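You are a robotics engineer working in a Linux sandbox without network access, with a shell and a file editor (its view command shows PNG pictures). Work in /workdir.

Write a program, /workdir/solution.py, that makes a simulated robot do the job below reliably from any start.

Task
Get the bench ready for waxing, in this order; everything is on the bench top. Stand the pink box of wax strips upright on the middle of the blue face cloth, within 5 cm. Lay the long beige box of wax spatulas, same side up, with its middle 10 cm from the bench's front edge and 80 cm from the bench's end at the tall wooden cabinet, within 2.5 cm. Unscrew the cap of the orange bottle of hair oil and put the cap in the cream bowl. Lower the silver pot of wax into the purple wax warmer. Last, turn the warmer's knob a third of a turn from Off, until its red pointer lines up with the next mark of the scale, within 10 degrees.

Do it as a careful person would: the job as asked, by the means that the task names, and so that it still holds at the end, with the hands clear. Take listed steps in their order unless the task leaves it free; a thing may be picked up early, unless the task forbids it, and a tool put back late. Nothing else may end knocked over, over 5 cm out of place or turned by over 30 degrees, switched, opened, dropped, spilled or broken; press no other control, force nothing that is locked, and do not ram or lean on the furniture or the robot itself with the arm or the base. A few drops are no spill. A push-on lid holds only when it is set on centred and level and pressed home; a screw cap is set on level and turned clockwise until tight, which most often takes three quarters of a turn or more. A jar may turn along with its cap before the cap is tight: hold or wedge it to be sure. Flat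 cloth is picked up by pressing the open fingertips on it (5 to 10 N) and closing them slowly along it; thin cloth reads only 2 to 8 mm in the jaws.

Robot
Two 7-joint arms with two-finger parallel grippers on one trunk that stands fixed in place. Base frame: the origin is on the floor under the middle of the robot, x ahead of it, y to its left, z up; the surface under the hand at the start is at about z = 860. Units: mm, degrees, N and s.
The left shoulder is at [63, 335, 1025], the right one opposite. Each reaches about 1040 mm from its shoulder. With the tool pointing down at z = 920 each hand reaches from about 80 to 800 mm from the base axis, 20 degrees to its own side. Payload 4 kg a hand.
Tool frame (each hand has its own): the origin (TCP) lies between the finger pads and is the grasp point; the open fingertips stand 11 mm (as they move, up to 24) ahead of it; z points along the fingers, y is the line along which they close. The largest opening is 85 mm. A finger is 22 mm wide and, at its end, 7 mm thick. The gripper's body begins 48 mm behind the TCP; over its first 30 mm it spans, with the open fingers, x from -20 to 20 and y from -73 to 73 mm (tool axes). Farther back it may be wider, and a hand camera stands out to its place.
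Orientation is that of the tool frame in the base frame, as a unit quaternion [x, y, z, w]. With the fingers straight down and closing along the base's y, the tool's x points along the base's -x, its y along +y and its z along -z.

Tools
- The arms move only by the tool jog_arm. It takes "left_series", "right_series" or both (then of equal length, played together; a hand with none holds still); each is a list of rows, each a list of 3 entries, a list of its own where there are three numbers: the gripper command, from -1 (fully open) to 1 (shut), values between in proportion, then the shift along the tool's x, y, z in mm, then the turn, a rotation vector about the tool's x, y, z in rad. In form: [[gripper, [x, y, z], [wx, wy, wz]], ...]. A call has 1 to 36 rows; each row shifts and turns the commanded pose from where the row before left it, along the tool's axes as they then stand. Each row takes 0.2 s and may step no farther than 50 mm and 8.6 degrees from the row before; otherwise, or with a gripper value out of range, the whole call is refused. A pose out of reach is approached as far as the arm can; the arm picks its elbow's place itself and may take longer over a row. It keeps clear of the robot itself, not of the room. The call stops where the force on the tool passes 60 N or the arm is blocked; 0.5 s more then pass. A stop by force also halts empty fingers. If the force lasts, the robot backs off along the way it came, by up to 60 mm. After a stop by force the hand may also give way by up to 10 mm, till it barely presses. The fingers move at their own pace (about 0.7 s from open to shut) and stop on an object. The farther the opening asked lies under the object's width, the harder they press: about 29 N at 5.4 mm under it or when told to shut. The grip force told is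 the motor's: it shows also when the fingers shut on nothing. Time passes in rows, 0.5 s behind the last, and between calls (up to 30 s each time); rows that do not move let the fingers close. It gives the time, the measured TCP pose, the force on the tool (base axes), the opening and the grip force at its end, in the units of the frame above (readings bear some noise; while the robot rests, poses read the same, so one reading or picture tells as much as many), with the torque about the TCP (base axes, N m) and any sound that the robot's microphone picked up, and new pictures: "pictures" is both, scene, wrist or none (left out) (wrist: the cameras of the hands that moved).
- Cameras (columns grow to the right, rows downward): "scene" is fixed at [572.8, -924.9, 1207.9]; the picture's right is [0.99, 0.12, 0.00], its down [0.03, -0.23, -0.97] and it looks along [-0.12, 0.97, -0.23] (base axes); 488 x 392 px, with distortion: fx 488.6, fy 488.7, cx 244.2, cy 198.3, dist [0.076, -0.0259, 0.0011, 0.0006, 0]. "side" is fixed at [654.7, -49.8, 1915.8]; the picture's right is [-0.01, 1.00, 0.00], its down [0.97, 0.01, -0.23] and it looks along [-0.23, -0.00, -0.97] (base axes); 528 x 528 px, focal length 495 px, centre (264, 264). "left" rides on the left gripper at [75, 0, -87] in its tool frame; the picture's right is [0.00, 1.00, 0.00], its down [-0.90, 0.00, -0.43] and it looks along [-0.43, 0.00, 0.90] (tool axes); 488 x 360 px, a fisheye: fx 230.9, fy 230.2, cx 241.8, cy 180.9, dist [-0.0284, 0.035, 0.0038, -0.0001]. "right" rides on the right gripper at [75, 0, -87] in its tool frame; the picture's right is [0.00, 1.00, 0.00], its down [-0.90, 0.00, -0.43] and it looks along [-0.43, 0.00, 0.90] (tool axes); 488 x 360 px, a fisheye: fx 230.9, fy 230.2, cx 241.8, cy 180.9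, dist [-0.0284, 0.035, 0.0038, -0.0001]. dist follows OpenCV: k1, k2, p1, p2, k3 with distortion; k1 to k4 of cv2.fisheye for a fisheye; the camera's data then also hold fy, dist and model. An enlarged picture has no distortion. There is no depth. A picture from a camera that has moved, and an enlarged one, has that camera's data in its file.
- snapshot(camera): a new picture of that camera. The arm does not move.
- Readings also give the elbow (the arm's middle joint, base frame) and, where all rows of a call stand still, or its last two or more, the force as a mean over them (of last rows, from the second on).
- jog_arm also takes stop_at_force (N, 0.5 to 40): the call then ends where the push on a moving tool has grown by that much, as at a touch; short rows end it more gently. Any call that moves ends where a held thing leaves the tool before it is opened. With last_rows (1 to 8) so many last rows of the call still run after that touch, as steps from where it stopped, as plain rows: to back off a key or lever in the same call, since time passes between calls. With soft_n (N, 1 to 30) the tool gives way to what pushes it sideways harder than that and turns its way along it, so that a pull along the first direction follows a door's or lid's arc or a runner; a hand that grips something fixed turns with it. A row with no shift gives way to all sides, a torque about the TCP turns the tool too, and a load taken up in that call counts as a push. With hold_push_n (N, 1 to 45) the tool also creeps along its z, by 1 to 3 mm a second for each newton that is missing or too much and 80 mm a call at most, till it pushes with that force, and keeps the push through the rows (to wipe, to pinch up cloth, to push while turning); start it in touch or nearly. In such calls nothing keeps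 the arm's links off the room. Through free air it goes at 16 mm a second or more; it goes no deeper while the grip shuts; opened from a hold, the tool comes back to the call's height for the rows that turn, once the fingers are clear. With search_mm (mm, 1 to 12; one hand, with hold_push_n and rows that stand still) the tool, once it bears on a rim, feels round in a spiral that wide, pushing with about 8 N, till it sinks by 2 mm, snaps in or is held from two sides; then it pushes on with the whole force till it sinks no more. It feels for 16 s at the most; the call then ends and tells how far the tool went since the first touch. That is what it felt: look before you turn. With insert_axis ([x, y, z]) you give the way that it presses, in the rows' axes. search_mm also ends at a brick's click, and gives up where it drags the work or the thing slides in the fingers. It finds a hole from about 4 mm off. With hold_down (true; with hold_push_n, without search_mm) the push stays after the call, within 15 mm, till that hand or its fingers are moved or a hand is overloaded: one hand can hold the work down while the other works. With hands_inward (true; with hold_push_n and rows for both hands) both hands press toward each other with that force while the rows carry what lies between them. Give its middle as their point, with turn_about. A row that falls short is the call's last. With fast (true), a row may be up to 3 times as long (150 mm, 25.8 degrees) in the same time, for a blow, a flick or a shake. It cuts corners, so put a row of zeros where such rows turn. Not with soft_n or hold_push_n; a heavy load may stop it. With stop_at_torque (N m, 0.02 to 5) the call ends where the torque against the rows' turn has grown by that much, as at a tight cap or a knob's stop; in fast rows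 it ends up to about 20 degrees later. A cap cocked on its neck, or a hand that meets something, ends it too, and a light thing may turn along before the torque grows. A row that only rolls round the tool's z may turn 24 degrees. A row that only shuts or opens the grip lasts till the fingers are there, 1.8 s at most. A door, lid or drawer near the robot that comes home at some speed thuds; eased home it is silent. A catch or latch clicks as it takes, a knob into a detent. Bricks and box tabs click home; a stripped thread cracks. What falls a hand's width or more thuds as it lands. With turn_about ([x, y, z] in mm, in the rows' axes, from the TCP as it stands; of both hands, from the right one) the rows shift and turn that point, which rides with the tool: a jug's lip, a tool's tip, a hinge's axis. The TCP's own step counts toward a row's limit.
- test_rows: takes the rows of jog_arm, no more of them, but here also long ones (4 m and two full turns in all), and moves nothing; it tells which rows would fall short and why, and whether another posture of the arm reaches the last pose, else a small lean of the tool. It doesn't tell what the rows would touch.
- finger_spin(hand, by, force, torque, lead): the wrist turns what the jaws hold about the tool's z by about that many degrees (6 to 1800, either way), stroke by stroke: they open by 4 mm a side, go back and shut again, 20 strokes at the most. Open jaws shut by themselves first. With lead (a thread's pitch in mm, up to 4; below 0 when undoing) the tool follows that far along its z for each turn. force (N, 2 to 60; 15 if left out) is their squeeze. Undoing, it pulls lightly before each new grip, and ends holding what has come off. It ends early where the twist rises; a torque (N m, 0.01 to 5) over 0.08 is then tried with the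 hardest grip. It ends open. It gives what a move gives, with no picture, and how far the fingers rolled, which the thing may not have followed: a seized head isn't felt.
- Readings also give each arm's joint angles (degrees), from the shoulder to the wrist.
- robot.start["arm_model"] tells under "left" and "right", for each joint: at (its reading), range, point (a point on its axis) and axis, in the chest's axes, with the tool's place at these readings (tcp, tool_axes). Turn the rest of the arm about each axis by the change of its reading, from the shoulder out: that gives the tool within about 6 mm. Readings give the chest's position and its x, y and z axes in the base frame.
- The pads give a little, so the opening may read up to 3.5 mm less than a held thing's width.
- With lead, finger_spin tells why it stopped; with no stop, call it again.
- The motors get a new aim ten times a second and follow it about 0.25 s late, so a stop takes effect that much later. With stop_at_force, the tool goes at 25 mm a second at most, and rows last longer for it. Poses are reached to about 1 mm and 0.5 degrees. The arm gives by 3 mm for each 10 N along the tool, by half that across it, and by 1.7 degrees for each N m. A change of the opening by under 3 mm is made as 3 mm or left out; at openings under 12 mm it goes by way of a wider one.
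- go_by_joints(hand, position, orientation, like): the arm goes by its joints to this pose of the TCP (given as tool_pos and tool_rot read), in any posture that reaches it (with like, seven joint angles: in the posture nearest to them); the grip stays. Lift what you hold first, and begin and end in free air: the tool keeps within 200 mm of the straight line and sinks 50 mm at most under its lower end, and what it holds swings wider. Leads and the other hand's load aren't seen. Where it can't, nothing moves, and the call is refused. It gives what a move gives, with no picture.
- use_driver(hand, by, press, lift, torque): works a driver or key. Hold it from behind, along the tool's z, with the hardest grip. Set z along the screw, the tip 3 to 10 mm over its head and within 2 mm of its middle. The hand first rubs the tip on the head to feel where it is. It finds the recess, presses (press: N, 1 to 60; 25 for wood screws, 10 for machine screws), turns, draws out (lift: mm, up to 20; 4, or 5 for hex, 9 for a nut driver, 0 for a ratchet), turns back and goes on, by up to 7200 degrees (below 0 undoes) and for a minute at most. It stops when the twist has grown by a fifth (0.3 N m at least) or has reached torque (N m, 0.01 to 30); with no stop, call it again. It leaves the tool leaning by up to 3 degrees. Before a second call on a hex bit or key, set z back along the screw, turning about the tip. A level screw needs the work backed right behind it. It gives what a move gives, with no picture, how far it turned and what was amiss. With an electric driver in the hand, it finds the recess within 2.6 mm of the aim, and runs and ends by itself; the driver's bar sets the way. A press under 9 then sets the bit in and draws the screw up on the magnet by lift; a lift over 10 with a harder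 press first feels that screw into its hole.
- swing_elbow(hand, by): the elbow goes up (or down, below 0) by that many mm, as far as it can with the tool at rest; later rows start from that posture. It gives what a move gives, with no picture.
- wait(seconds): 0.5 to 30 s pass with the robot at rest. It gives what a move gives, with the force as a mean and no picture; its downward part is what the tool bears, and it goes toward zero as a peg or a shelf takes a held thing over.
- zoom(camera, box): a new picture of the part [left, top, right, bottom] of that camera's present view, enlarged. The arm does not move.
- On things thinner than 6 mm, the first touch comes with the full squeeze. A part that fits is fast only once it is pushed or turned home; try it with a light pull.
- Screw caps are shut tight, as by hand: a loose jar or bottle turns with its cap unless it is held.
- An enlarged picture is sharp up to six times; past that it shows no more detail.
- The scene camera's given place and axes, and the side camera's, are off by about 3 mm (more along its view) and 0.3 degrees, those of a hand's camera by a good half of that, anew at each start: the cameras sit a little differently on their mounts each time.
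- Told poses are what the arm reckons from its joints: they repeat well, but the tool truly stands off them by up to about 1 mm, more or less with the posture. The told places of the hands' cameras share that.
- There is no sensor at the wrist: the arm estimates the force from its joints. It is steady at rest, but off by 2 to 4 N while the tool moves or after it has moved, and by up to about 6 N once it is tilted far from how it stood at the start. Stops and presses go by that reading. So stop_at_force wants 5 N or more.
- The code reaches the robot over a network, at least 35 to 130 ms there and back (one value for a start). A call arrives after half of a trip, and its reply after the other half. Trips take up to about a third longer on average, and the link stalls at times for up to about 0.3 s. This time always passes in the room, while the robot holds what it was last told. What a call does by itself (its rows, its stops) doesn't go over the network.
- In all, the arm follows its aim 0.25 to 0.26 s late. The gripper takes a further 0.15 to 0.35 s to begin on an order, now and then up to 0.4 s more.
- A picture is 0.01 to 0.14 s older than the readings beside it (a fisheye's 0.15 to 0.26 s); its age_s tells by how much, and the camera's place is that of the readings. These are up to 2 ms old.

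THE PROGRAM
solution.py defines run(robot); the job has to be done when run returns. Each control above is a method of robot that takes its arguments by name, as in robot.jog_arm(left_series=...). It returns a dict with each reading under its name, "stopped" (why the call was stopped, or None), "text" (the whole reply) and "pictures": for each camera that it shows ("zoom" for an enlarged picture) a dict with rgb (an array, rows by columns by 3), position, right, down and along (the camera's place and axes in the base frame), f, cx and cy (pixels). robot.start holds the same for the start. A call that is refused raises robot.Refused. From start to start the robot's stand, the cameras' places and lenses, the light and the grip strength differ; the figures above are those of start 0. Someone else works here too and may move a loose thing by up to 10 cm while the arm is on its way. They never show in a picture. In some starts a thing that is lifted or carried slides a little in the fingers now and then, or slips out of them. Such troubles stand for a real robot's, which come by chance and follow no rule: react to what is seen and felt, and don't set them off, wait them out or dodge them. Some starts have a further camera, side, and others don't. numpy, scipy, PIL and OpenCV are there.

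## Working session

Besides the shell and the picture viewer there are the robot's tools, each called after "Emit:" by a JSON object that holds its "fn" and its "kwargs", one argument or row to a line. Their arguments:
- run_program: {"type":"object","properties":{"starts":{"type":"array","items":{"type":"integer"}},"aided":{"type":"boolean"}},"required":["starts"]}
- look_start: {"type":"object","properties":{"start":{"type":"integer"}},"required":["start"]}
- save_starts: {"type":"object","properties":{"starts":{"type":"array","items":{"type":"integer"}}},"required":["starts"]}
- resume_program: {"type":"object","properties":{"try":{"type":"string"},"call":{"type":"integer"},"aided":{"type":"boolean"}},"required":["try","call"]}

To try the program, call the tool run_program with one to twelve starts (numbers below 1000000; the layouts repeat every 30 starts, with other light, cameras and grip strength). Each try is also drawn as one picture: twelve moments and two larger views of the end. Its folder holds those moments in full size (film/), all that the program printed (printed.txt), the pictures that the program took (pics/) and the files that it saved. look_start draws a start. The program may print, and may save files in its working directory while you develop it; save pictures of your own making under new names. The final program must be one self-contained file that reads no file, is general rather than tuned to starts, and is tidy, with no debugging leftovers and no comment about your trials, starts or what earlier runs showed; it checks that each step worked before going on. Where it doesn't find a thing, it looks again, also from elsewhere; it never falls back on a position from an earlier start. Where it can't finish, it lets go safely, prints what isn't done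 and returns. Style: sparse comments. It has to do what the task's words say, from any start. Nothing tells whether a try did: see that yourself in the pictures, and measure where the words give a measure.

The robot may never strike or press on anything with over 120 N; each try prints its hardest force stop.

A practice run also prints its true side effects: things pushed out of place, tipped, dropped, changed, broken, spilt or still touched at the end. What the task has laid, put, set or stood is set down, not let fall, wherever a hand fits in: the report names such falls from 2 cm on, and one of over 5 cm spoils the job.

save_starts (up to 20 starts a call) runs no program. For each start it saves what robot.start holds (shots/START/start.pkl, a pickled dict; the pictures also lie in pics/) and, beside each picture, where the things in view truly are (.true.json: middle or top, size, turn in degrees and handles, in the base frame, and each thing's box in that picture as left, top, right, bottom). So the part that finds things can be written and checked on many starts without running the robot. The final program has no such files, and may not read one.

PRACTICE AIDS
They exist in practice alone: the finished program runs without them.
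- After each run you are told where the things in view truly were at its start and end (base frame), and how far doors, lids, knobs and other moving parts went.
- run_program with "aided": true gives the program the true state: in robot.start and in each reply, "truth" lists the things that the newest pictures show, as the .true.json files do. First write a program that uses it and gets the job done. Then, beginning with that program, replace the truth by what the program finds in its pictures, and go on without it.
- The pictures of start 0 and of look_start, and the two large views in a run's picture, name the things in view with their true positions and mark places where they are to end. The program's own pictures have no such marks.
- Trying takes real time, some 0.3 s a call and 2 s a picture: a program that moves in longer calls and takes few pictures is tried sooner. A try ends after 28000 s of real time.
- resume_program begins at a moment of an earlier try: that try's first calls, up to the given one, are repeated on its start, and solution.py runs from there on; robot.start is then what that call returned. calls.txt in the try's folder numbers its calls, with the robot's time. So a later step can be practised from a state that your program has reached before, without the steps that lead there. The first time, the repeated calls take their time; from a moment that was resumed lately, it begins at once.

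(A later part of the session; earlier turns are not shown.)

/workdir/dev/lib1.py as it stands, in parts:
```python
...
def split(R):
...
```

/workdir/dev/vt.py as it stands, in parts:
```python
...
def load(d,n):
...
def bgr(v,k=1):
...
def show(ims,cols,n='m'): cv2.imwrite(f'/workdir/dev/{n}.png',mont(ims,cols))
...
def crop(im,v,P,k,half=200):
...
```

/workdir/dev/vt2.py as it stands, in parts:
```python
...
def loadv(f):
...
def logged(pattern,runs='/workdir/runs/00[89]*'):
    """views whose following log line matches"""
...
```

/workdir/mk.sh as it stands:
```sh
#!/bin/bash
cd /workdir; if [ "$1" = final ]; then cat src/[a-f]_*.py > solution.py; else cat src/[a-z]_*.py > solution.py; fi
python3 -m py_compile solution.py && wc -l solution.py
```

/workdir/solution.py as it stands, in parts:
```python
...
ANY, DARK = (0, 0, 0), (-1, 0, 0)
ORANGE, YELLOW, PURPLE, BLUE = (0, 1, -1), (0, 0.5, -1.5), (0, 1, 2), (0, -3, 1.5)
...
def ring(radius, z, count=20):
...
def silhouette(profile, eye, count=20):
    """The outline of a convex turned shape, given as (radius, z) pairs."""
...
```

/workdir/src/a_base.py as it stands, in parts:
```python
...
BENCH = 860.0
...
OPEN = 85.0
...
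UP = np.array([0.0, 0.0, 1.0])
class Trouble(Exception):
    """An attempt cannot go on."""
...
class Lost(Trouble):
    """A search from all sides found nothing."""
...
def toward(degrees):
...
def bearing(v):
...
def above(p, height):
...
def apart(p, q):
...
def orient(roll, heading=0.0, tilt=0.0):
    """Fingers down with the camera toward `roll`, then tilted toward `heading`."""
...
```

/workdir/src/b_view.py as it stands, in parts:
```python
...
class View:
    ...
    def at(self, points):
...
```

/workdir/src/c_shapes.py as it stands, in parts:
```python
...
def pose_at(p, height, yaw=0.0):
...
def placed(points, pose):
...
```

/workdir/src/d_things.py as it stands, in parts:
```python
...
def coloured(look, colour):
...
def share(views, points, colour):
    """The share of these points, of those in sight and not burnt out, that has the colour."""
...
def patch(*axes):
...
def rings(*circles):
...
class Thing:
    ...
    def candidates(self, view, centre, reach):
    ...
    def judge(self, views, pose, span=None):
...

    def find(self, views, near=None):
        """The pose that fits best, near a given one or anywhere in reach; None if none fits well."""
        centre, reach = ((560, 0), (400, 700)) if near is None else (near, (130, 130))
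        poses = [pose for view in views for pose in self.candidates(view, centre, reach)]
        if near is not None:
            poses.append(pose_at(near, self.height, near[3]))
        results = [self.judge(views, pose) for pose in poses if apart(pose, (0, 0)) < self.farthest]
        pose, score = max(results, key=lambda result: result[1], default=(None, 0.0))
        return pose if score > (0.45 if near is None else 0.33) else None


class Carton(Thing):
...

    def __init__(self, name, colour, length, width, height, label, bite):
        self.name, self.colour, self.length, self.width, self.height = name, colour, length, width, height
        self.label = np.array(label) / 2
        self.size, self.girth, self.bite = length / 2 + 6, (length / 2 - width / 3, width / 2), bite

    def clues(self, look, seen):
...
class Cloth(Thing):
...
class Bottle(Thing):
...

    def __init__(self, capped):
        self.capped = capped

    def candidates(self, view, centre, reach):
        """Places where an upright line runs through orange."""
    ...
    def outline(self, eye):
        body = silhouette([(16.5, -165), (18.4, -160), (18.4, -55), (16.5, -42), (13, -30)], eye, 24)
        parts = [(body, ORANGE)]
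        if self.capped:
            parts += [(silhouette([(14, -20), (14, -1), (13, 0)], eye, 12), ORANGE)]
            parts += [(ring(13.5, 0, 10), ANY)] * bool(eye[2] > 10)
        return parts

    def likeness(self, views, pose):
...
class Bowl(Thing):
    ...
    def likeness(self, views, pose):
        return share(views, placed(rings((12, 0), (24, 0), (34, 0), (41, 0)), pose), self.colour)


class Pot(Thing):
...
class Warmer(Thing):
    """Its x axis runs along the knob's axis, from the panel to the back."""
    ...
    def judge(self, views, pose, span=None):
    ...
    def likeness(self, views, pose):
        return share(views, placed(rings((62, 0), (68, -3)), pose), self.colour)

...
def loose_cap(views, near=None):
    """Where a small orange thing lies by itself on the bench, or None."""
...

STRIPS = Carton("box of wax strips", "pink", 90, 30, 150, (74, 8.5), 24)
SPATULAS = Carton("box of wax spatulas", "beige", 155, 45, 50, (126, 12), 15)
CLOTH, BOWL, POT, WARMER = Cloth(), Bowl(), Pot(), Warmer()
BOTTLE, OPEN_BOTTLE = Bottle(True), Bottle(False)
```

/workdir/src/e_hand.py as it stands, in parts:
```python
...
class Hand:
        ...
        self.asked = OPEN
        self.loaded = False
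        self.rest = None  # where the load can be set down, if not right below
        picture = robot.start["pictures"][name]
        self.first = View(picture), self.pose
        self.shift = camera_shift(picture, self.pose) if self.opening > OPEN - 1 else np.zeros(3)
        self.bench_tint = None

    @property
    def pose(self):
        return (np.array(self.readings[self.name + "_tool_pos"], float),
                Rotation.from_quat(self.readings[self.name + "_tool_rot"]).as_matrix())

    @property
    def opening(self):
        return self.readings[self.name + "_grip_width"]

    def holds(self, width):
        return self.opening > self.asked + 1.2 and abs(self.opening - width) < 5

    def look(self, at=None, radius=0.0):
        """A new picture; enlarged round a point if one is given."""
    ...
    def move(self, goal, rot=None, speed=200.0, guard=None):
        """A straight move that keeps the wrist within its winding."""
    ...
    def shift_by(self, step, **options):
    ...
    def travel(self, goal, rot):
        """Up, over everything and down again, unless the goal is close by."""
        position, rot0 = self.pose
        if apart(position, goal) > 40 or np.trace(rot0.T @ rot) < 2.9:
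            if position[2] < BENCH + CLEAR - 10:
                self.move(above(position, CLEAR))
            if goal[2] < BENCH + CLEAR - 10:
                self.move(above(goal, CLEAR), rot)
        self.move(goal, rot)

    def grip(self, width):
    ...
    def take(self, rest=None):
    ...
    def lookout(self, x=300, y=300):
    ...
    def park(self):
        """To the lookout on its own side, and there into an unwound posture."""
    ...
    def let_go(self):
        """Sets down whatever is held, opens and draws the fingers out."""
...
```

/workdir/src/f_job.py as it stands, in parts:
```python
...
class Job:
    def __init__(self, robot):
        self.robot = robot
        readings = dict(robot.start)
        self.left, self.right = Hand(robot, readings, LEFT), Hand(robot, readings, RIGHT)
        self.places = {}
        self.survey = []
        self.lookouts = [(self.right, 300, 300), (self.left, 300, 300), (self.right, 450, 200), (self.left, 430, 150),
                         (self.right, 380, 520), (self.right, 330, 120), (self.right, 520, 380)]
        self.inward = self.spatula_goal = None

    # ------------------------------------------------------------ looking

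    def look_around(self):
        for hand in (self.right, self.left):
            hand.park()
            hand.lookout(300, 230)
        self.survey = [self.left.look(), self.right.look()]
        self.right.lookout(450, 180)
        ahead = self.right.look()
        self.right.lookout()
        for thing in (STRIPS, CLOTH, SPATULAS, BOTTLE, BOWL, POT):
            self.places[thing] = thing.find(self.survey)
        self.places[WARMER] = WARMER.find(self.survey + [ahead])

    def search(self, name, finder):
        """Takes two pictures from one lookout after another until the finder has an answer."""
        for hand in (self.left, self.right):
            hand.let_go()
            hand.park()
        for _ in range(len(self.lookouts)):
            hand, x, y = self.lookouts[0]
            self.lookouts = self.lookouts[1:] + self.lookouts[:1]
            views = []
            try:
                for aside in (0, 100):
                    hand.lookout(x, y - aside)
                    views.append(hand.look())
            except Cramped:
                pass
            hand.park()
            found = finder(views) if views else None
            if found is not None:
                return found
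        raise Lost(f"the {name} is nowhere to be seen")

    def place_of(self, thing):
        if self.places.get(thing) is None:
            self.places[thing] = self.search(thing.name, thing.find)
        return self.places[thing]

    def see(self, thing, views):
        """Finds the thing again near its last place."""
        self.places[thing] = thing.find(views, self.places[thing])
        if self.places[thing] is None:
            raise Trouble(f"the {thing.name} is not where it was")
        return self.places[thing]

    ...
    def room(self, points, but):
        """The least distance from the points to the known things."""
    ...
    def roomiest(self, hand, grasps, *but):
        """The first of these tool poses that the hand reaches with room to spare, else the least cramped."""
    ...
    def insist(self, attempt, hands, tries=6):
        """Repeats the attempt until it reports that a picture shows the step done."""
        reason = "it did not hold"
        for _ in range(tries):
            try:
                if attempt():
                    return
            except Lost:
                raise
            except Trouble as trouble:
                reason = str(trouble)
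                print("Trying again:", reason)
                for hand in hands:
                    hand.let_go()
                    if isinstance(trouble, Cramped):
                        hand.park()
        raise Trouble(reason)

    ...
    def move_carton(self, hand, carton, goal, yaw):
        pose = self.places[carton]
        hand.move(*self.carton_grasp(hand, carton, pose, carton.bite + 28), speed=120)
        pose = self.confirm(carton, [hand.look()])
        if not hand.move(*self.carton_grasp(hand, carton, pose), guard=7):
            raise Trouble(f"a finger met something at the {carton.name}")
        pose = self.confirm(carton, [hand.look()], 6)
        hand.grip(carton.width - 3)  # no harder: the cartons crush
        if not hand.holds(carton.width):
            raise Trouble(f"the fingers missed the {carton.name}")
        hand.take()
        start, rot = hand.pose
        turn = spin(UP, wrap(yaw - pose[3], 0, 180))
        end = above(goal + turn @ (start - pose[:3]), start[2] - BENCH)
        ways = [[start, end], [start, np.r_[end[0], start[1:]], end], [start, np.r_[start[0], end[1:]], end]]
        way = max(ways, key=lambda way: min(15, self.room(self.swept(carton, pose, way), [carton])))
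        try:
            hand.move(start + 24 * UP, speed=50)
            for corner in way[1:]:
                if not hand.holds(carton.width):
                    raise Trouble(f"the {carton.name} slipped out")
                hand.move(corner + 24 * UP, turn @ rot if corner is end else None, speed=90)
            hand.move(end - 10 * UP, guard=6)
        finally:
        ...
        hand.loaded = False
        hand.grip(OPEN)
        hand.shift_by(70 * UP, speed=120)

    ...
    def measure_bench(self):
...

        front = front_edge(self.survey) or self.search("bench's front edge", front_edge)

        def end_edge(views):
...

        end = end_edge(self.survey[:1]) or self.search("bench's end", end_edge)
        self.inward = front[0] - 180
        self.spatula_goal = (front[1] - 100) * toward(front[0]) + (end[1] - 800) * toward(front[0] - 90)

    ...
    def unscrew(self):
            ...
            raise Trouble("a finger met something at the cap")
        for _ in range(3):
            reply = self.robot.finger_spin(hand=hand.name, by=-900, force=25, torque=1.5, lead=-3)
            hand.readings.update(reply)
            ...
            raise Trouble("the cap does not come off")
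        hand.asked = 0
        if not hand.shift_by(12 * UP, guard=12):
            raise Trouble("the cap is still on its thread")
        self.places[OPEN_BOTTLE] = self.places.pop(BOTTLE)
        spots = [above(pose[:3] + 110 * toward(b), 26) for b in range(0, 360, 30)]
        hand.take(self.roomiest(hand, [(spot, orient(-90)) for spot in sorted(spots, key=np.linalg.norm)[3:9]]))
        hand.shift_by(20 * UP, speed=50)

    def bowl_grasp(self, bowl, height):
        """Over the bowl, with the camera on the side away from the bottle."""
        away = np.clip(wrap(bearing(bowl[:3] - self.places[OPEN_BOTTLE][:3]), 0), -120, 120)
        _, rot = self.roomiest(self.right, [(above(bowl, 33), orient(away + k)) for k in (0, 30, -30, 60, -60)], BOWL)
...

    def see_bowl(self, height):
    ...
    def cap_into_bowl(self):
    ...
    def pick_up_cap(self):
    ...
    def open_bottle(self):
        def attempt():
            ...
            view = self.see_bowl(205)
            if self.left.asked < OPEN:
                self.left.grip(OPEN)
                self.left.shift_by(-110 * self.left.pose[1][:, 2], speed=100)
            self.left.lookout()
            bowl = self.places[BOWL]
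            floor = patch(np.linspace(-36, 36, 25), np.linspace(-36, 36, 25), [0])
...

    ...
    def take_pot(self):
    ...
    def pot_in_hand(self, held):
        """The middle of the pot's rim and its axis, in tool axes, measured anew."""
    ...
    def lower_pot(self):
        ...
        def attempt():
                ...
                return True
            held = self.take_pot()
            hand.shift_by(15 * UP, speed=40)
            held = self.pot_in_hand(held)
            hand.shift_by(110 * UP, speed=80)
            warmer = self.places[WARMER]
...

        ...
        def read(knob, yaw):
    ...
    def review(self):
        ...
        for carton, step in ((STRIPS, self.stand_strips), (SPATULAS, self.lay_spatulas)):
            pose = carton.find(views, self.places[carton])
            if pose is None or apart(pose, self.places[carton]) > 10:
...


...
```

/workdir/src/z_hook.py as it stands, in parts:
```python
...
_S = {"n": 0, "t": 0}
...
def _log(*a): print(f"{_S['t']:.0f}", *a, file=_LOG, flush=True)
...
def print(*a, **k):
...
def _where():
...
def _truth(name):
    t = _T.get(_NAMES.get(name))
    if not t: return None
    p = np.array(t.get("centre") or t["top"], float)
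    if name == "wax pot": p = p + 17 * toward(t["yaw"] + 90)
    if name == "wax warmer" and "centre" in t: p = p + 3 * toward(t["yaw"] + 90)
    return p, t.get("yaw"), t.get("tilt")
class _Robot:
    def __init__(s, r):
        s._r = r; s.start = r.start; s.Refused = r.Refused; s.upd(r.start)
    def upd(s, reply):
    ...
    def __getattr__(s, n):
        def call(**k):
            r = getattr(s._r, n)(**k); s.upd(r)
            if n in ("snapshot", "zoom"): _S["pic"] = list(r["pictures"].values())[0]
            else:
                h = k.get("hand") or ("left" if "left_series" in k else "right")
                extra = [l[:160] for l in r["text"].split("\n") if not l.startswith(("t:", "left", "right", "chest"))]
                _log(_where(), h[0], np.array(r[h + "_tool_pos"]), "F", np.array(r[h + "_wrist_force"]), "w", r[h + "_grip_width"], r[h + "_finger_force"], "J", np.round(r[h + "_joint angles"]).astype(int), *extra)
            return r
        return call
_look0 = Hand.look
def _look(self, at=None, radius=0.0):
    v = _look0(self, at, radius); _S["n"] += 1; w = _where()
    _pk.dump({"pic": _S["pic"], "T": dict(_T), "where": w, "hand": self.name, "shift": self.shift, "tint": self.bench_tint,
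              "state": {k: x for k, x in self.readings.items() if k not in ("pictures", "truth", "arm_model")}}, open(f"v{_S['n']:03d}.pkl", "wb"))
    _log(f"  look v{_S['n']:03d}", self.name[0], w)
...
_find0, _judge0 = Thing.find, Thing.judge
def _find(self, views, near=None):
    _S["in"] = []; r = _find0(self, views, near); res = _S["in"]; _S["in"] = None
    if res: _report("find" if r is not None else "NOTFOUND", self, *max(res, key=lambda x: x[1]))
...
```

```bash
cd /workdir && python3 - <<'E'
def sub(f,a,b,n=1):
    s=open(f).read(); assert s.count(a)>=1,(f,a); 
    if n==1: assert s.count(a)==1,(f,a,s.count(a))
    open(f,'w').write(s.replace(a,b))
D='src/d_things.py'
sub(D,'rings((62, 0), (68, -3)), pose), self.colour)','rings((65, -5), (69, -14)), pose), self.colour)')
sub(D,'''        return share(views, placed(rings((12, 0), (24, 0), (34, 0), (41, 0)), pose), self.colour)
''','''        mouth = placed(rings((12, 0), (24, 0), (34, 0), (41, 0)), pose)
        return share(views, mouth, self.colour) + min(0.3, share(views, mouth, "orange"))
''')
E
cat > dev/t12.py <<'E'
exec(open('/workdir/dev/vt2.py').read())
N={STRIPS:'wax strips box',CLOTH:'face cloth',SPATULAS:'wax spatulas box',BOTTLE:'hair oil bottle',BOWL:'lather bowl',POT:'wax pot',WARMER:'wax warmer'}
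for d in sorted(glob.glob('/workdir/runs/009*')):
    V=[loadv(f'{d}/v00{i}.pkl') for i in (1,2,3)]; T=V[2].T
    out=[]
    for th,n in N.items():
        t=np.array(T[n].get('centre',T[n].get('top')),float)
        for views in ([V[:2],V] if th in (BOWL,) else [V] if th is WARMER else [V[:2]]):
            res=[th.judge(views,p) for v in views for p in th.candidates(v,(560,0),(400,700)) if apart(p,(0,0))<th.farthest]
            tr=max([s for p,s in res if apart(p,t)<30],default=0); fp,fs=max([(p,s) for p,s in res if apart(p,t)>=30],key=lambda x:x[1],default=(t,0))
            out.append(f'{n[-6:]} {tr:.2f}/{fs:.2f}'+(f'{(fp[:2]-t[:2]).astype(int)}' if fs>0.4 else ''))
    print(d[-7:],*out,flush=True)
E
time python3 dev/t12.py
```

```text
start10 ps box 0.73/0.22  cloth 0.77/0.26 as box 0.68/0.08 bottle 0.74/0.00 r bowl 0.67/0.43[-182  200] r bowl 0.68/0.34 ax pot 0.84/0.00 warmer 0.74/0.34
start11 ps box 0.71/0.45[-152 -197]  cloth 0.76/0.36 as box 0.63/0.11 bottle 0.70/0.00 r bowl 0.64/0.43[-182  255] r bowl 0.66/0.34 ax pot 0.81/0.00 warmer 0.71/0.32
start12 ps box 0.74/0.20  cloth 0.79/0.38 as box 0.64/0.44[-1 30] bottle 0.71/0.00 r bowl 0.67/0.46[142 965] r bowl 0.69/0.45[143 965] ax pot 0.83/0.00 warmer 0.73/0.34
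start13 ps box 0.65/0.14  cloth 0.74/0.31 as box 0.59/0.32 bottle 0.72/0.00 r bowl 0.61/0.33 r bowl 0.62/0.41[-273  839] ax pot 0.79/0.00 warmer 0.66/0.26
start14 ps box 0.69/0.20  cloth 0.75/0.27 as box 0.64/0.26 bottle 0.73/0.00 r bowl 0.65/0.46[-184  198] r bowl 0.66/0.37 ax pot 0.81/0.00 warmer 0.72/0.33
start15 ps box 0.72/0.24  cloth 0.76/0.33 as box 0.66/0.12 bottle 0.74/0.00 r bowl 0.65/0.43[-181  260] r bowl 0.67/0.32 ax pot 0.84/0.00 warmer 0.73/0.34
start16 ps box 0.69/0.12  cloth 0.76/0.32 as box 0.62/0.32 bottle 0.71/0.00 r bowl 0.60/0.33 r bowl 0.62/0.33 ax pot 0.83/0.00 warmer 0.69/0.36
start17 ps box 0.69/0.13  cloth 0.75/0.29 as box 0.61/0.04 bottle 0.71/0.00 r bowl 0.63/0.46[-183  198] r bowl 0.63/0.35 ax pot 0.81/0.00 warmer 0.71/0.33
start18 ps box 0.64/0.30  cloth 0.76/0.36 as box 0.62/0.10 bottle 0.73/0.00 r bowl 0.68/0.37 r bowl 0.69/0.33 ax pot 0.80/0.00 warmer 0.72/0.33
start19 ps box 0.70/0.17  cloth 0.75/0.34 as box 0.63/0.04 bottle 0.71/0.00 r bowl 0.62/0.43[-181  198] r bowl 0.64/0.35 ax pot 0.81/0.00 warmer 0.71/0.33
real	1m47.903s
user	2m39.217s
sys	0m2.137s
```

```bash
cd /workdir && python3 - <<'E'
def sub(f,a,b,n=1):
    s=open(f).read(); assert s.count(a)>=1,(f,a); 
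    if n==1: assert s.count(a)==1,(f,a,s.count(a))
    open(f,'w').write(s.replace(a,b))
A,D,E,F,Z='src/a_base.py','src/d_things.py','src/e_hand.py','src/f_job.py','src/z_hook.py'
sub(D,'''    def find(self, views, near=None):
        """The pose that fits best, near a given one or anywhere in reach; None if none fits well."""''','''    def find(self, views, near, vacant):
        """The vacant pose that fits best, near a given one or anywhere in reach; None if none fits well."""''')
sub(D,'''        pose, score = max(results, key=lambda result: result[1], default=(None, 0.0))
        return pose if score > (0.45 if near is None else 0.33) else None''','''        pose, score = max((r for r in results if vacant(r[0])), key=lambda r: r[1], default=(None, 0.0))
        return pose if score > (0.5 if near is None else 0.33) else None''')
sub(D,'''label, bite):''','''label, bite, lift):''')
sub(D,'''        self.size, self.girth, self.bite = length / 2 + 6, (length / 2 - width / 3, width / 2), bite
''','''        self.size, self.girth = length / 2 + 6, (length / 2 - width / 3, width / 2)
        self.bite, self.lift = bite, lift
''')
sub(D,'(74, 8.5), 24)','(74, 8.5), bite=24, lift=46)')
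sub(D,'(126, 12), 15)','(126, 12), bite=15, lift=24)')
sub(E,'''    def holds(self, width):''','''    @property
    def squeeze(self):
        return self.readings[self.name + "_finger_force"]

    def holds(self, width):''')
sub(F,'''        ahead = self.right.look()
        self.right.lookout()
        for thing in (STRIPS, CLOTH, SPATULAS, BOTTLE, BOWL, POT):
            self.places[thing] = thing.find(self.survey)
        self.places[WARMER] = WARMER.find(self.survey + [ahead])
''','''        self.survey.append(self.right.look())
        self.right.lookout()
        for thing in (BOTTLE, POT, WARMER, SPATULAS, STRIPS, BOWL, CLOTH):
            self.places[thing] = self.find(thing, self.survey)

    def find(self, thing, views, near=None):
        return thing.find(views, near, lambda pose: thing is CLOTH or self.room(above(pose, 10)[None], [thing]) > 8)
''')
sub(F,'self.search(thing.name, thing.find)','self.search(thing.name, lambda views: self.find(thing, views))')
sub(F,'self.places[thing] = thing.find(views, self.places[thing])','self.places[thing] = self.find(thing, views, self.places[thing])')
sub(F,'pose = carton.find(views, self.places[carton])','pose = self.find(carton, views, self.places[carton])')
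sub(F,'''        for hand in (self.left, self.right):
            hand.let_go()
            hand.park()
        for _ in''','''        for hand in (self.right, self.left):
            hand.let_go()
            hand.park()
        for _ in''')
sub(F,'''                    if isinstance(trouble, Cramped):
''','''                    if len(hands) > 1 or isinstance(trouble, Cramped):
''')
sub(F,'''        hand.grip(carton.width - 3)  # no harder: the cartons crush
''','''        hand.grip(carton.width - 3)  # no harder than needed: the cartons crush
        if hand.holds(carton.width) and hand.squeeze < 7.5:
            hand.grip(carton.width + 5)
            hand.grip(carton.width - 4)
''')
sub(F,'hand.move(start + 24 * UP, speed=50)','hand.move(start + carton.lift * UP, speed=50)')
sub(F,'hand.move(corner + 24 * UP,','hand.move(corner + carton.lift * UP,')
sub(F,'''        spots = [above(pose[:3] + 110 * toward(b), 26) for b in range(0, 360, 30)]
        hand.take(self.roomiest(hand, [(spot, orient(-90)) for spot in sorted(spots, key=np.linalg.norm)[3:9]]))
        hand.shift_by(20 * UP, speed=50)
''','''        spots = [(above(pose[:3] + 110 * toward(b), 26), orient(0)) for b in (90, 120, 60, 150, 180, 210)]
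        hand.take(self.roomiest(hand, spots))
        hand.shift_by(20 * UP, speed=50)
        hand.shift_by((0, -75, 0), speed=100)
        self.left.grip(OPEN)
        self.left.shift_by(-110 * self.left.pose[1][:, 2], speed=100)
        self.left.lookout()
''')
sub(F,'''            if self.left.asked < OPEN:
                self.left.grip(OPEN)
                self.left.shift_by(-110 * self.left.pose[1][:, 2], speed=100)
            self.left.lookout()
''','')
sub(F,'''            held = self.take_pot()
            hand.shift_by(15 * UP, speed=40)
            held = self.pot_in_hand(held)
''','''            taken = self.take_pot()
            hand.shift_by(15 * UP, speed=40)
            held = self.pot_in_hand(taken)
            if hand.opening < 4 or np.linalg.norm(held[0] - taken[0]) > 8:
                raise Trouble("the pot slid in the fingers")
''')
sub(F,'''                    hand.let_go()
                except Trouble as stuck:''','''                    hand.let_go()
                    hand.park()
                except Trouble as stuck:''')
sub(Z,'def _find(self, views, near=None):','def _find(self, views, near, vacant):')
sub(Z,'_find0(self, views, near); res = _S["in"]','_find0(self, views, near, vacant); res = [x for x in _S["in"] if vacant(x[0])]')
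E
./mk.sh; tail -8 runs/009_start12/log.txt | cut -c1-170; grep -n "def cap_into_bowl" -A70 src/f_job.py | sed -n 1,72p
```

```text
1366 solution.py
254 lookout<park<turn_knob r [ 652.   -36.7 1130. ] F [-0.6 -1.9  0.2] w 85.3 0.2 J [ 17  28 -33  74  51  58 118]
260 lookout<park<turn_knob r [ 299.6 -299.2 1198.4] F [0.3 1.  1. ] w 85.3 0.0 J [-11 -34  -9 108  -6  73   3]
260   look v043 l review
260   look v044 r review
260     find box of wax strips [ 358.6  349.3 1010.    90.4    0.     0. ] score 0.82 ERR [0.6 0.3] z 940.0 yaw -90.0 tilt 0
260     find box of wax spatulas [ 317.8 -300.7  910.    89.9    0.     0. ] score 0.67 ERR [-1.2  0.3] z 885.0 yaw -90.0 tilt 0
263 lookout<review r [ 299.6 -300.1 1199.6] F [ 0.  -0.6  1.2] w 85.3 0.0 J [-11 -33  -8 107  -6  74   3]
263 PRINT The bench is ready.
270:    def cap_into_bowl(self):
271-        hand = self.right
272-        self.see_bowl(205)
273-        hand.move(*self.bowl_grasp(self.places[BOWL], 100), speed=100)
274-        bowl = self.see(BOWL, [hand.look()])
275-        if apart(bowl, hand.pose[0]) > 15:
276-            hand.move(above(hand.pose[0], 205), speed=100)
277-            return
278-        if not hand.holds(27):
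279-            raise Trouble("the cap slipped out")
280-        # Any deeper, and the knuckles would wedge in the bowl.
281-        hand.move(above(bowl, 80), speed=60)
282-        hand.move(above(bowl, 33.5), guard=6)
283-        if hand.pose[0][2] > BENCH + 55:
284-            hand.move(above(hand.pose[0], 205), speed=100)
285-            return
286-        hand.loaded = False
287-        hand.grip(hand.opening + 7)
288-        hand.shift_by(60 * UP, speed=60)
289-
290-    def pick_up_cap(self):
291-        hand = self.right
292-        cap = loose_cap([hand.look()])
293-        if cap is None:
294-            cap = self.search("cap", loose_cap)
295-        hand.asked = 52
296-        for height in (200, 75):
297-            _, rot = self.roomiest(hand, [(above(cap, 26), orient(roll)) for roll in (0, -45, 45, -90, 90, -120, 120)])
298-            hand.travel(above(cap, height), rot)
299-            cap = loose_cap([hand.look()], cap)
300-            if cap is None:
301-                raise Trouble("the cap is not where it was")
302-        hand.move(above(cap, 70), speed=60)
303-        if not hand.move(above(cap, 26), guard=7) and hand.pose[0][2] > BENCH + 32:
304-            raise Trouble("a finger met something at the cap")
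305-        hand.grip(0)
306-        if not 16 < hand.opening < 36:
307-            raise Trouble("the fingers missed the cap")
308-        hand.take(hand.pose)
309-        hand.move(above(cap, 205), speed=100)
310-
311-    def open_bottle(self):
312-        def attempt():
313-            self.place_of(BOWL)
314-            if OPEN_BOTTLE not in self.places:
315-                self.unscrew()
316-            if self.right.loaded:
317-                self.cap_into_bowl()
318-                return False
319-            self.right.asked = OPEN
320-            view = self.see_bowl(205)
321-            bowl = self.places[BOWL]
322-            floor = patch(np.linspace(-36, 36, 25), np.linspace(-36, 36, 25), [0])
323-            if share([view], above(bowl, 22) + floor[np.linalg.norm(floor, axis=1) < 36], "orange") > 0.06:
324-                return True
325-            self.pick_up_cap()
326-
327-        self.insist(attempt, [self.right, self.left], 12)
328-
329-    # ------------------------------------------------------------ the pot
330-
331-    @staticmethod
332-    def pinch(rim, heading):
333-        """The tool pose that takes the pot's wall on its right, the pads ending just above the wax."""
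334-        rot = orient(heading, heading, 50)
335-        return rim[:3] + 46 * toward(heading - 90) - 14 * UP - rot @ (-11, 0, 22.5), rot
336-
337-    def over_warmer(self, warmer):
338-        rot = orient(15, 15, 50)
339-        return warmer[:3] + 105 * UP - 35 * toward(15), rot
340-
```

```bash
cd /workdir && cat > dev/t13.py <<'E'
exec(open('/workdir/dev/vt2.py').read())
ok=lambda p:True
class Body(Bottle):
    def likeness(self, views, pose):
        return share(views, placed(rings(*[(8, z) for z in range(-150, -29, 20)]), pose), self.colour)
B=Body(False); ims=[]
def err(th,views,near,t):
    S={}
    centre,reach=((560,0),(400,700)) if near is None else (near,(130,130))
    res=[th.judge(views,p) for p in [p for v in views for p in th.candidates(v,centre,reach)]+([near] if near is not None else [])]
    p,s=max(res,key=lambda r:r[1]); return f'{(p[:2]-t[:2]).round(1)} {s:.2f}',p
for d in sorted(glob.glob('/workdir/runs/009*'))[1:]:
    L=open(d+'/log.txt').read().split('\n'); import re
    fs=[re.search(r'v\d+',l).group(0) for l in L if 'look v' in l and 'hold_bottle' in l][:7]
    V=[loadv(f'{d}/{f}.pkl') for f in fs]; t=np.array(V[0].T['hair oil bottle']['centre'],float); near=pose_at(t+[3,-3,0],165)
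    S=[loadv(f'{d}/v00{i}.pkl') for i in (1,2,3)]
    print(d[-2:],'survey',err(B,S,None,t)[0],'| watch',err(B,V[:1],near,t)[0],err(BOTTLE,V[:1],near,t)[0],'| two',err(B,V[1:3],near,t)[0],err(B,V[3:5],near,t)[0],err(B,V[5:7],near,t)[0], 'cap',round(share(V[:1],placed(rings((5,-2),(10,-2),(10,-12)),pose_at(t,165)),'orange'),2),flush=True)
    if d[-2:] in('11','17'):
        for f,l in list(logged('see_bowl',d))[1:2]:
            v=loadv(f); ims.append(bgr(v,1)); print('  open',share([v],placed(rings((5,-2),(10,-2),(10,-12)),pose_at(t,165)),'orange'))
        ims.append(bgr(V[0],1))
show(ims,2)
E
python3 dev/t13.py
```

```text
11 survey [ 1.6 -1.5] 0.60 | watch [-0.1 18.5] 0.78 [0.  1.1] 0.69 | two [1.  3.5] 0.68 [-0.   3.7] 0.65 [-0.3 -2.3] 0.57 cap 1.0
  open 0.4861111111111111
12 survey [-0.6 -3. ] 0.65 | watch [-0.8 21.2] 0.77 [-0.2  4.4] 0.63 | two [-1.   4.1] 0.65 [-2.2  0.5] 0.62 [-1.4 -0.5] 0.53 cap 1.0
13 survey [ 3.  -0.8] 0.67 | watch [ 0.2 23.6] 0.76 [0.6 4.6] 0.64 | two [-0.7  2.8] 0.64 [-0.5  0.3] 0.60 [-0.4  0.4] 0.52 cap 1.0
14 survey [ 2.6 -3.3] 0.66 | watch [-1.4 19. ] 0.77 [-1.  -0.2] 0.67 | two [-1.5  2.5] 0.68 [-1.5 -1.7] 0.65 [-0.9 -0.5] 0.58 cap 1.0
15 survey [ 4.4 -3. ] 0.67 | watch [-0.3 18.7] 0.75 [-0.   0.2] 0.58 | two [-1.3  0.6] 0.67 [-0.  -1.7] 0.61 [ 0.4 -2.2] 0.54 cap 1.0
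16 survey [ 1.5 -3.9] 0.67 | watch [-0.2 18.7] 0.75 [0.3 2.5] 0.64 | two [-0.2  3.3] 0.64 [-0.3 -0.3] 0.63 [ 0.3 -1.9] 0.54 cap 1.0
17 survey [ 3.1 -2.5] 0.59 | watch [-0.5 18.2] 0.77 [0.1 1.8] 0.68 | two [-0.8  0.3] 0.68 [-0.6  0.4] 0.66 [-0.4 -1.8] 0.57 cap 1.0
  open 0.3055555555555556
18 survey [ 2.4 -2.9] 0.62 | watch [-1.6 19.7] 0.76 [-1.3  1.5] 0.62 | two [-0.6  2.6] 0.65 [-0.4  2.7] 0.61 [-2.8 17.7] 0.52 cap 1.0
19 survey [ 5.7 -1.2] 0.63 | watch [-0.3 16.7] 0.76 [ 0.9 -3.1] 0.62 | two [0.7 1.2] 0.67 [0.1 1.5] 0.65 [-0.4 -0.6] 0.54 cap 1.0
```

View /workdir/dev/m.png

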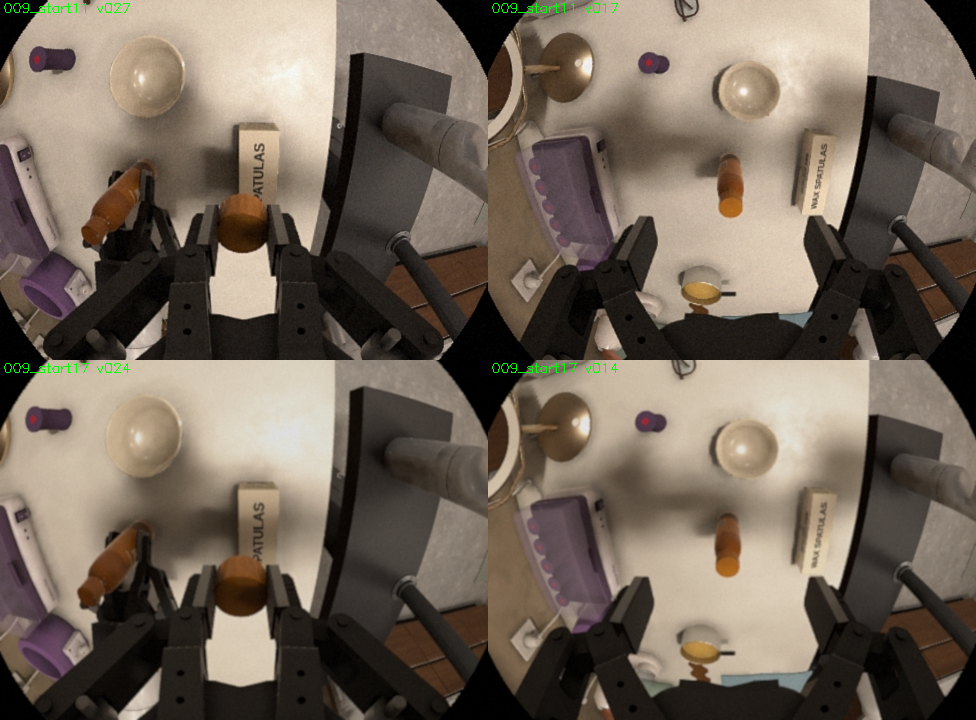

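```bash
cd /workdir && python3 - <<'E'
def sub(f,a,b,n=1):
    s=open(f).read(); assert s.count(a)>=1,(f,a); 
    if n==1: assert s.count(a)==1,(f,a,s.count(a))
    open(f,'w').write(s.replace(a,b))
A,D,E,F,Z='src/a_base.py','src/d_things.py','src/e_hand.py','src/f_job.py','src/z_hook.py'
sub(D,'''    def __init__(self, capped):
        self.capped = capped

''','')
sub(D,'''        parts = [(body, ORANGE)]
        if self.capped:
            parts += [(silhouette([(14, -20), (14, -1), (13, 0)], eye, 12), ORANGE)]
            parts += [(ring(13.5, 0, 10), ANY)] * bool(eye[2] > 10)
        return parts
''','''        cap = silhouette([(14, -20), (14, -1), (13, 0)], eye, 12)
        return [(body, ORANGE), (cap, ORANGE)] + [(ring(13.5, 0, 10), ANY)] * bool(eye[2] > 10)
''')
sub(D,'''CLOTH, BOWL, POT, WARMER = Cloth(), Bowl(), Pot(), Warmer()
BOTTLE, OPEN_BOTTLE = Bottle(True), Bottle(False)
''','''CLOTH, BOTTLE, BOWL, POT, WARMER = Cloth(), Bottle(), Bowl(), Pot(), Warmer()
''')
sub(F,'''        self.inward = self.spatula_goal = None
''','''        self.inward = self.spatula_goal = None
        self.cap_is_off = False
''')
sub(F,'''        for _ in range(3):
            reply = self.robot.finger_spin''','''        hand.grip(0)
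        if hand.opening < 26.5:
            raise Lost("the cap is nowhere to be seen") if self.cap_is_off else Trouble("the fingers missed the cap")
        for _ in range(3):
            reply = self.robot.finger_spin''')
sub(F,'''        hand.asked = 0
        if not hand.shift_by(12 * UP, guard=12):
            raise Trouble("the cap is still on its thread")
        self.places[OPEN_BOTTLE] = self.places.pop(BOTTLE)
''','''        self.cap_is_off = True
        if not hand.shift_by(12 * UP, guard=12):
            self.cap_is_off = False
            raise Trouble("the cap is still on its thread")
''')
sub(F,'self.places[OPEN_BOTTLE][:3]','self.place_of(BOTTLE)[:3]')
s=open(F).read()
i=s.index('    def pick_up_cap'); j=s.index('        hand.asked = 52')
s=s[:i]+'''    def pick_up_cap(self, cap):
        hand = self.right
'''+s[j:]
i=s.index('    def open_bottle'); j=s.index('    # ------------------------------------------------------------ the pot')
s=s[:i]+'''    def open_bottle(self):
        hand = self.right

        def attempt():
            self.place_of(BOWL)
            if self.cap_is_off and not hand.loaded:
                hand.asked = OPEN
                view = self.see_bowl(205)
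                floor = rings((8, 0), (16, 0), (24, 0), (32, 0))
                if share([view], above(self.places[BOWL], 22) + floor, "orange") > 0.05:
                    return True
                cap = loose_cap([view])
                if cap is None:
                    cap = self.search(loose_cap)
                if cap is not None:
                    self.pick_up_cap(cap)
            if not hand.loaded:  # a cap that is not lying about is on the bottle's neck
                self.unscrew()
            self.cap_into_bowl()

        self.insist(attempt, [hand, self.left], 8)

'''+s[j:]
s=s.replace('def search(self, name, finder):','def search(self, finder):')
s=s.replace('''        raise Lost(f"the {name} is nowhere to be seen")

    def place_of(self, thing):
        if self.places.get(thing) is None:
            self.places[thing] = self.search(thing.name, lambda views: self.find(thing, views))
''','''        return None

    def place_of(self, thing):
        if self.places.get(thing) is None:
            self.places[thing] = self.search(lambda views: self.find(thing, views))
        if self.places[thing] is None:
            raise Lost(f"the {thing.name} is nowhere to be seen")
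''')
s=s.replace('''self.search("bench's front edge", front_edge)
''','''self.search(front_edge)
        if front is None:
            raise Lost("the bench's front edge does not show")
''').replace('''self.search("bench's end", end_edge)
''','''self.search(end_edge)
        if end is None:
            raise Lost("the bench's end does not show")
''')
open(F,'w').write(s)
import pickle
keys={}
for i in range(40):
    st=pickle.load(open(f'shots/{i}/start.pkl','rb')); keys[i]=[round(x,1) for x in st['left_tool_pos']+st['right_tool_pos']]
s=open(Z).read()
s=s.replace('''class _Robot:
    def __init__(s, r):
''','''_KEYS = %r
_FAULTS = {}
#FAULTS
class _Robot:
    def __init__(s, r):
        key = np.r_[r.start["left_tool_pos"], r.start["right_tool_pos"]]
        s.number = min(_KEYS, key=lambda i: np.abs(key - _KEYS[i]).max())
        s.faults = list(_FAULTS.get(s.number, [])) if np.abs(key - _KEYS[s.number]).max() < 0.3 else []
        s.count = {}
''' % keys)
s=s.replace('''            r = getattr(s._r, n)(**k); s.upd(r)
''','''            r = getattr(s._r, n)(**k); s.upd(r)
            if n == "jog_arm" and s.faults:
                pat, nth, step = s.faults[0]; key = [x for x in k if x.endswith("series")][0]
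                if _where().startswith(pat):
                    s.count[pat] = s.count.get(pat, 0) + 1
                    if s.count[pat] == nth:
                        s.faults.pop(0); s.count = {}; g = k[key][-1][0]
                        R = Rotation.from_quat(r[key[:-6] + "tool_rot"]).as_matrix()
                        s._r.jog_arm(**{key: [[g, (R.T @ np.array(step) / 8).tolist(), [0, 0, 0]]] * 8})
                        s._r.jog_arm(**{key: [[g - 0.95, [0, 0, 0], [0, 0, 0]]]})
                        r = s._r.jog_arm(**{key: [[g, [0, 0, 0], [0, 0, 0]]]}); s.upd(r)
                        r["stopped"] = "INJECTED: the held thing left the tool"; _log("INJECTED")
''')
open(Z,'w').write(s)
E
cat > mk.sh <<'E'
#!/bin/bash
cd /workdir
if [ "$1" = final ]; then cat src/[a-f]_*.py > solution.py
else cat src/[a-z]_*.py > solution.py; [ -n "$1" ] && sed -i "/^#FAULTS/r $1" solution.py; fi
python3 -m py_compile solution.py && wc -l solution.py
E
cat > dev/faults1.py <<'E'
_FAULTS = {20: [("unscrew<attempt", 5, (0, 0, 0))], 21: [("unscrew<attempt", 6, (0, 0, 0))], 22: [("unscrew<attempt", 5, (60, 0, -30))],
           23: [("unscrew<attempt", 5, (50, -50, -60))], 24: [("unscrew<attempt", 5, (8, -8, 0))], 25: [("attempt<lower_pot", 2, (40, 0, -60))]}
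E
./mk.sh dev/faults1.py; grep -n "def unscrew" -A36 src/f_job.py; grep -n "def loose_cap" -A16 src/d_things.py
```

```text
1390 solution.py
232:    def unscrew(self):
233-        hand = self.right
234-        self.hold_bottle()
235-        hand.asked = 50
236-        hand.move(above(self.places[BOTTLE], 222), orient(-90), speed=120)
237-        pose = self.confirm(BOTTLE, [hand.look(self.places[BOTTLE] - [0, 0, 10, 0, 0, 0], 38)], 12)
238-        if not hand.move(above(pose, BOTTLE.height + 8), orient(-90), guard=7):
239-            raise Trouble("a finger met something at the cap")
240-        hand.grip(0)
241-        if hand.opening < 26.5:
242-            raise Lost("the cap is nowhere to be seen") if self.cap_is_off else Trouble("the fingers missed the cap")
243-        for _ in range(3):
244-            reply = self.robot.finger_spin(hand=hand.name, by=-900, force=25, torque=1.5, lead=-3)
245-            hand.readings.update(reply)
246-            if "come off" in reply["text"]:
247-                break
248-        else:
249-            raise Trouble("the cap does not come off")
250-        self.cap_is_off = True
251-        if not hand.shift_by(12 * UP, guard=12):
252-            self.cap_is_off = False
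253-            raise Trouble("the cap is still on its thread")
254-        spots = [(above(pose[:3] + 110 * toward(b), 26), orient(0)) for b in (90, 120, 60, 150, 180, 210)]
255-        hand.take(self.roomiest(hand, spots))
256-        hand.shift_by(20 * UP, speed=50)
257-        hand.shift_by((0, -75, 0), speed=100)
258-        self.left.grip(OPEN)
259-        self.left.shift_by(-110 * self.left.pose[1][:, 2], speed=100)
260-        self.left.lookout()
261-
262-    def bowl_grasp(self, bowl, height):
263-        """Over the bowl, with the camera on the side away from the bottle."""
264-        away = np.clip(wrap(bearing(bowl[:3] - self.place_of(BOTTLE)[:3]), 0), -120, 120)
265-        _, rot = self.roomiest(self.right, [(above(bowl, 33), orient(away + k)) for k in (0, 30, -30, 60, -60)], BOWL)
266-        return above(bowl, height), rot
267-
268-    def see_bowl(self, height):
297:def loose_cap(views, near=None):
298-    """Where a small orange thing lies by itself on the bench, or None."""
299-    centre, reach = ((520, -100), (380, 700)) if near is None else (near, (110, 110))
300-    xs, ys = [np.arange(c - r, c + r, 1.5) for c, r in zip(centre, reach)]
301-    plan = patch(xs, ys, [BENCH + 12]).reshape(len(xs), -1, 3)
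302-    for view in views:
303-        look, seen = view.at(plan)
304-        _, labels, stats, _ = cv2.connectedComponentsWithStats(np.uint8(seen & coloured(look, "amber")))
305-        for i in np.flatnonzero((stats[:, 4] * 2.25 > 350) & (stats[:, 2:4].max(1) * 1.5 < 62)):
306-            blob = labels == i
307-            if coloured(look[blob], "orange").mean() > 0.5 and seen[cv2.dilate(np.uint8(blob), np.ones((5, 5))) > 0].all():
308-                return plan[blob].mean(0)
309-    return None
310-
311-
312-def bench_edge(views, outward, slack, depths, stretch):
313-    """The longest straight line, within `slack` degrees, where the bench gives way to something darker.
```

```bash
cd /workdir && cat > dev/faults1.py <<'E'
_FAULTS = {20: [("unscrew<attempt", 3, (0, 0, 0))], 21: [("unscrew<attempt", 5, (0, 0, 0))], 22: [("unscrew<attempt", 4, (60, 0, -30))],
           23: [("unscrew<attempt", 4, (50, -50, -60))], 24: [("unscrew<attempt", 4, (8, -8, 0))], 25: [("attempt<lower_pot", 2, (40, 0, -60))]}
E
./mk.sh dev/faults1.py; cat > dev/t14.py <<'E'
exec(open('/workdir/dev/vt2.py').read())
n=0; ims=[]
for f,l in logged(r'look_around|search|see_bowl<attempt|review','/workdir/runs/009_start1[0259]'):
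    v=loadv(f); c=loose_cap([v]); n+=1
    if c is not None:
        print(v.name,v.where,c.round(),v.T.get('hair oil bottle cap',{}).get('centre'))
        if len(ims)<8: ims.append(crop(bgr(v,3),v,c,3,100))
print(n); show(ims,4)
E
time python3 dev/t14.py
```

```text
1390 solution.py
009_start10 v003 look_around [ 554. -235.  872.] [530.0, -220.0, 1015.0]
009_start10 v029 search<place_of<see_from [ 555. -227.  872.] [530.0, -220.0, 1015.0]
009_start12 v024 see_bowl<attempt<open_bottle [ 450. -449.  872.] [450.0, -451.0, 874.0]
009_start12 v044 review [ 448. -454.  872.] [450.0, -451.0, 874.0]
009_start15 v024 see_bowl<attempt<open_bottle [ 500. -400.  872.] [500.0, -402.0, 874.0]
009_start15 v038 search<place_of<see_from [ 502. -403.  872.] [500.0, -402.0, 874.0]
009_start15 v039 search<place_of<see_from [ 502. -403.  872.] [500.0, -402.0, 874.0]
009_start15 v043 search<place_of<see_from [ 500. -404.  872.] [500.0, -402.0, 874.0]
009_start15 v044 search<place_of<see_from [ 501. -402.  872.] [500.0, -402.0, 874.0]
009_start15 v048 search<place_of<see_from [ 502. -411.  872.] [500.0, -402.0, 874.0]
009_start19 v027 see_bowl<attempt<open_bottle [ 503. -346.  872.] [502.0, -349.0, 874.0]
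009_start19 v041 search<place_of<see_from [ 505. -348.  872.] [502.0, -349.0, 874.0]
009_start19 v042 search<place_of<see_from [ 506. -348.  872.] [502.0, -349.0, 874.0]
009_start19 v047 search<place_of<see_from [ 551. -224.  872.] [502.0, -349.0, 874.0]
009_start19 v048 search<place_of<see_from [ 506. -350.  872.] [502.0, -349.0, 874.0]
009_start19 v057 review [ 505. -349.  872.] [502.0, -349.0, 874.0]
61
real	0m6.787s
user	0m6.077s
sys	0m0.780s
```

```bash
cd /workdir && python3 - <<'E'
def sub(f,a,b,n=1):
    s=open(f).read(); assert s.count(a)>=1,(f,a); 
    if n==1: assert s.count(a)==1,(f,a,s.count(a))
    open(f,'w').write(s.replace(a,b))
A,D,E,F,Z='src/a_base.py','src/d_things.py','src/e_hand.py','src/f_job.py','src/z_hook.py'
s=open(D).read()
i=s.index('def loose_cap'); j=s.index('def bench_edge')
s=s[:i]+'''def loose_cap(views, bottle, near=None):
    """Where a small orange thing lies on the bench that is not a part of the bottle, or None."""
    centre, reach = ((500, -100), (330, 700)) if near is None else (near, (110, 110))
    xs, ys = [np.arange(c - r, c + r, 1.5) for c, r in zip(centre, reach)]
    plan = patch(xs, ys, [BENCH + 12]).reshape(len(xs), -1, 3)
    for view in views:
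        look, seen = view.at(plan)
        ray = view.eye - plan
        along = np.sum((bottle[:2] - plan[..., :2]) * ray[..., :2], -1) / (np.sum(ray[..., :2] ** 2, -1) + 1)
        closest = plan + np.clip(along, 0, BOTTLE.height / ray[..., 2])[..., None] * ray
        hidden = np.linalg.norm(closest[..., :2] - bottle[:2], axis=-1) < 23
        _, labels, stats, _ = cv2.connectedComponentsWithStats(np.uint8(seen & ~hidden & coloured(look, "amber")))
        for i in np.flatnonzero((stats[:, 4] * 2.25 > 400) & (stats[:, 2:4].max(1) * 1.5 < 62)):
            blob = labels == i
            whole = seen[cv2.dilate(np.uint8(blob), np.ones((5, 5))) > 0].all()
            if whole and coloured(look[blob], "orange").mean() > 0.5:
                return plan[blob].mean(0)
    return None


'''+s[j:]
open(D,'w').write(s)
s=open(F).read()
i=s.index('    def pick_up_cap'); j=s.index('    def open_bottle')
s=s[:i]+'''    def pick_up_cap(self, cap):
        hand, bottle = self.right, self.place_of(BOTTLE)
        way = bearing(bottle[:3] - cap)
        turns = [orient(roll) for roll in (0, -45, 45, -90, 90, -120, 120)]
        turns += [orient(way + roll, way, 28) for roll in (180, 90, -90)]
        _, rot = self.roomiest(hand, [(above(cap, 12) - 15 * rot[:, 2], rot) for rot in turns])
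        hand.asked = 52
        for back in (200, 70):
            hand.travel(above(cap, 12) - back * rot[:, 2], rot)
            cap = loose_cap([hand.look()], bottle, cap)
            if cap is None:
                raise Trouble("the cap is not where it was")
        grasp = above(cap, 12) - 15 * rot[:, 2]
        hand.move(grasp - 45 * rot[:, 2], speed=60)
        if not hand.move(grasp, guard=7) and hand.pose[0][2] > grasp[2] + 6:
            raise Trouble("a finger met something at the cap")
        hand.grip(0)
        if not 16 < hand.opening < 36:
            raise Trouble("the fingers missed the cap")
        hand.take(hand.pose)
        hand.move(grasp - 200 * rot[:, 2], speed=100)

'''+s[j:]
open(F,'w').write(s)
sub(F,'''                cap = loose_cap([view])
                if cap is None:
                    cap = self.search(loose_cap)
''','''                bottle = self.place_of(BOTTLE)
                cap = loose_cap([view], bottle)
                if cap is None:
                    cap = self.search(lambda views: loose_cap(views, bottle))
''')
sub(F,'''        if not hand.holds(27):
            raise''','''        if hand.opening < 16:
            raise''')
sub(E,'''        if apart(position, goal) > 40 or np.trace(rot0.T @ rot) < 2.9:''','''        ahead = np.linalg.norm(np.cross(goal - position, rot[:, 2]))
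        if min(apart(position, goal), ahead) > 40 or np.trace(rot0.T @ rot) < 2.9:''')
sub(E,'unless the goal is close by."""','unless the goal lies straight below or ahead."""')
E
./mk.sh dev/faults1.py; sed -i 's/c=loose_cap(\[v\])/c=loose_cap([v],np.array(v.T["hair oil bottle"]["centre"],float)+[3,-3,0])/' dev/t14.py; python3 dev/t14.py | grep -v " -4[05][0-9]\| -3[45][0-9]"
```

```text
1401 solution.py
61
```

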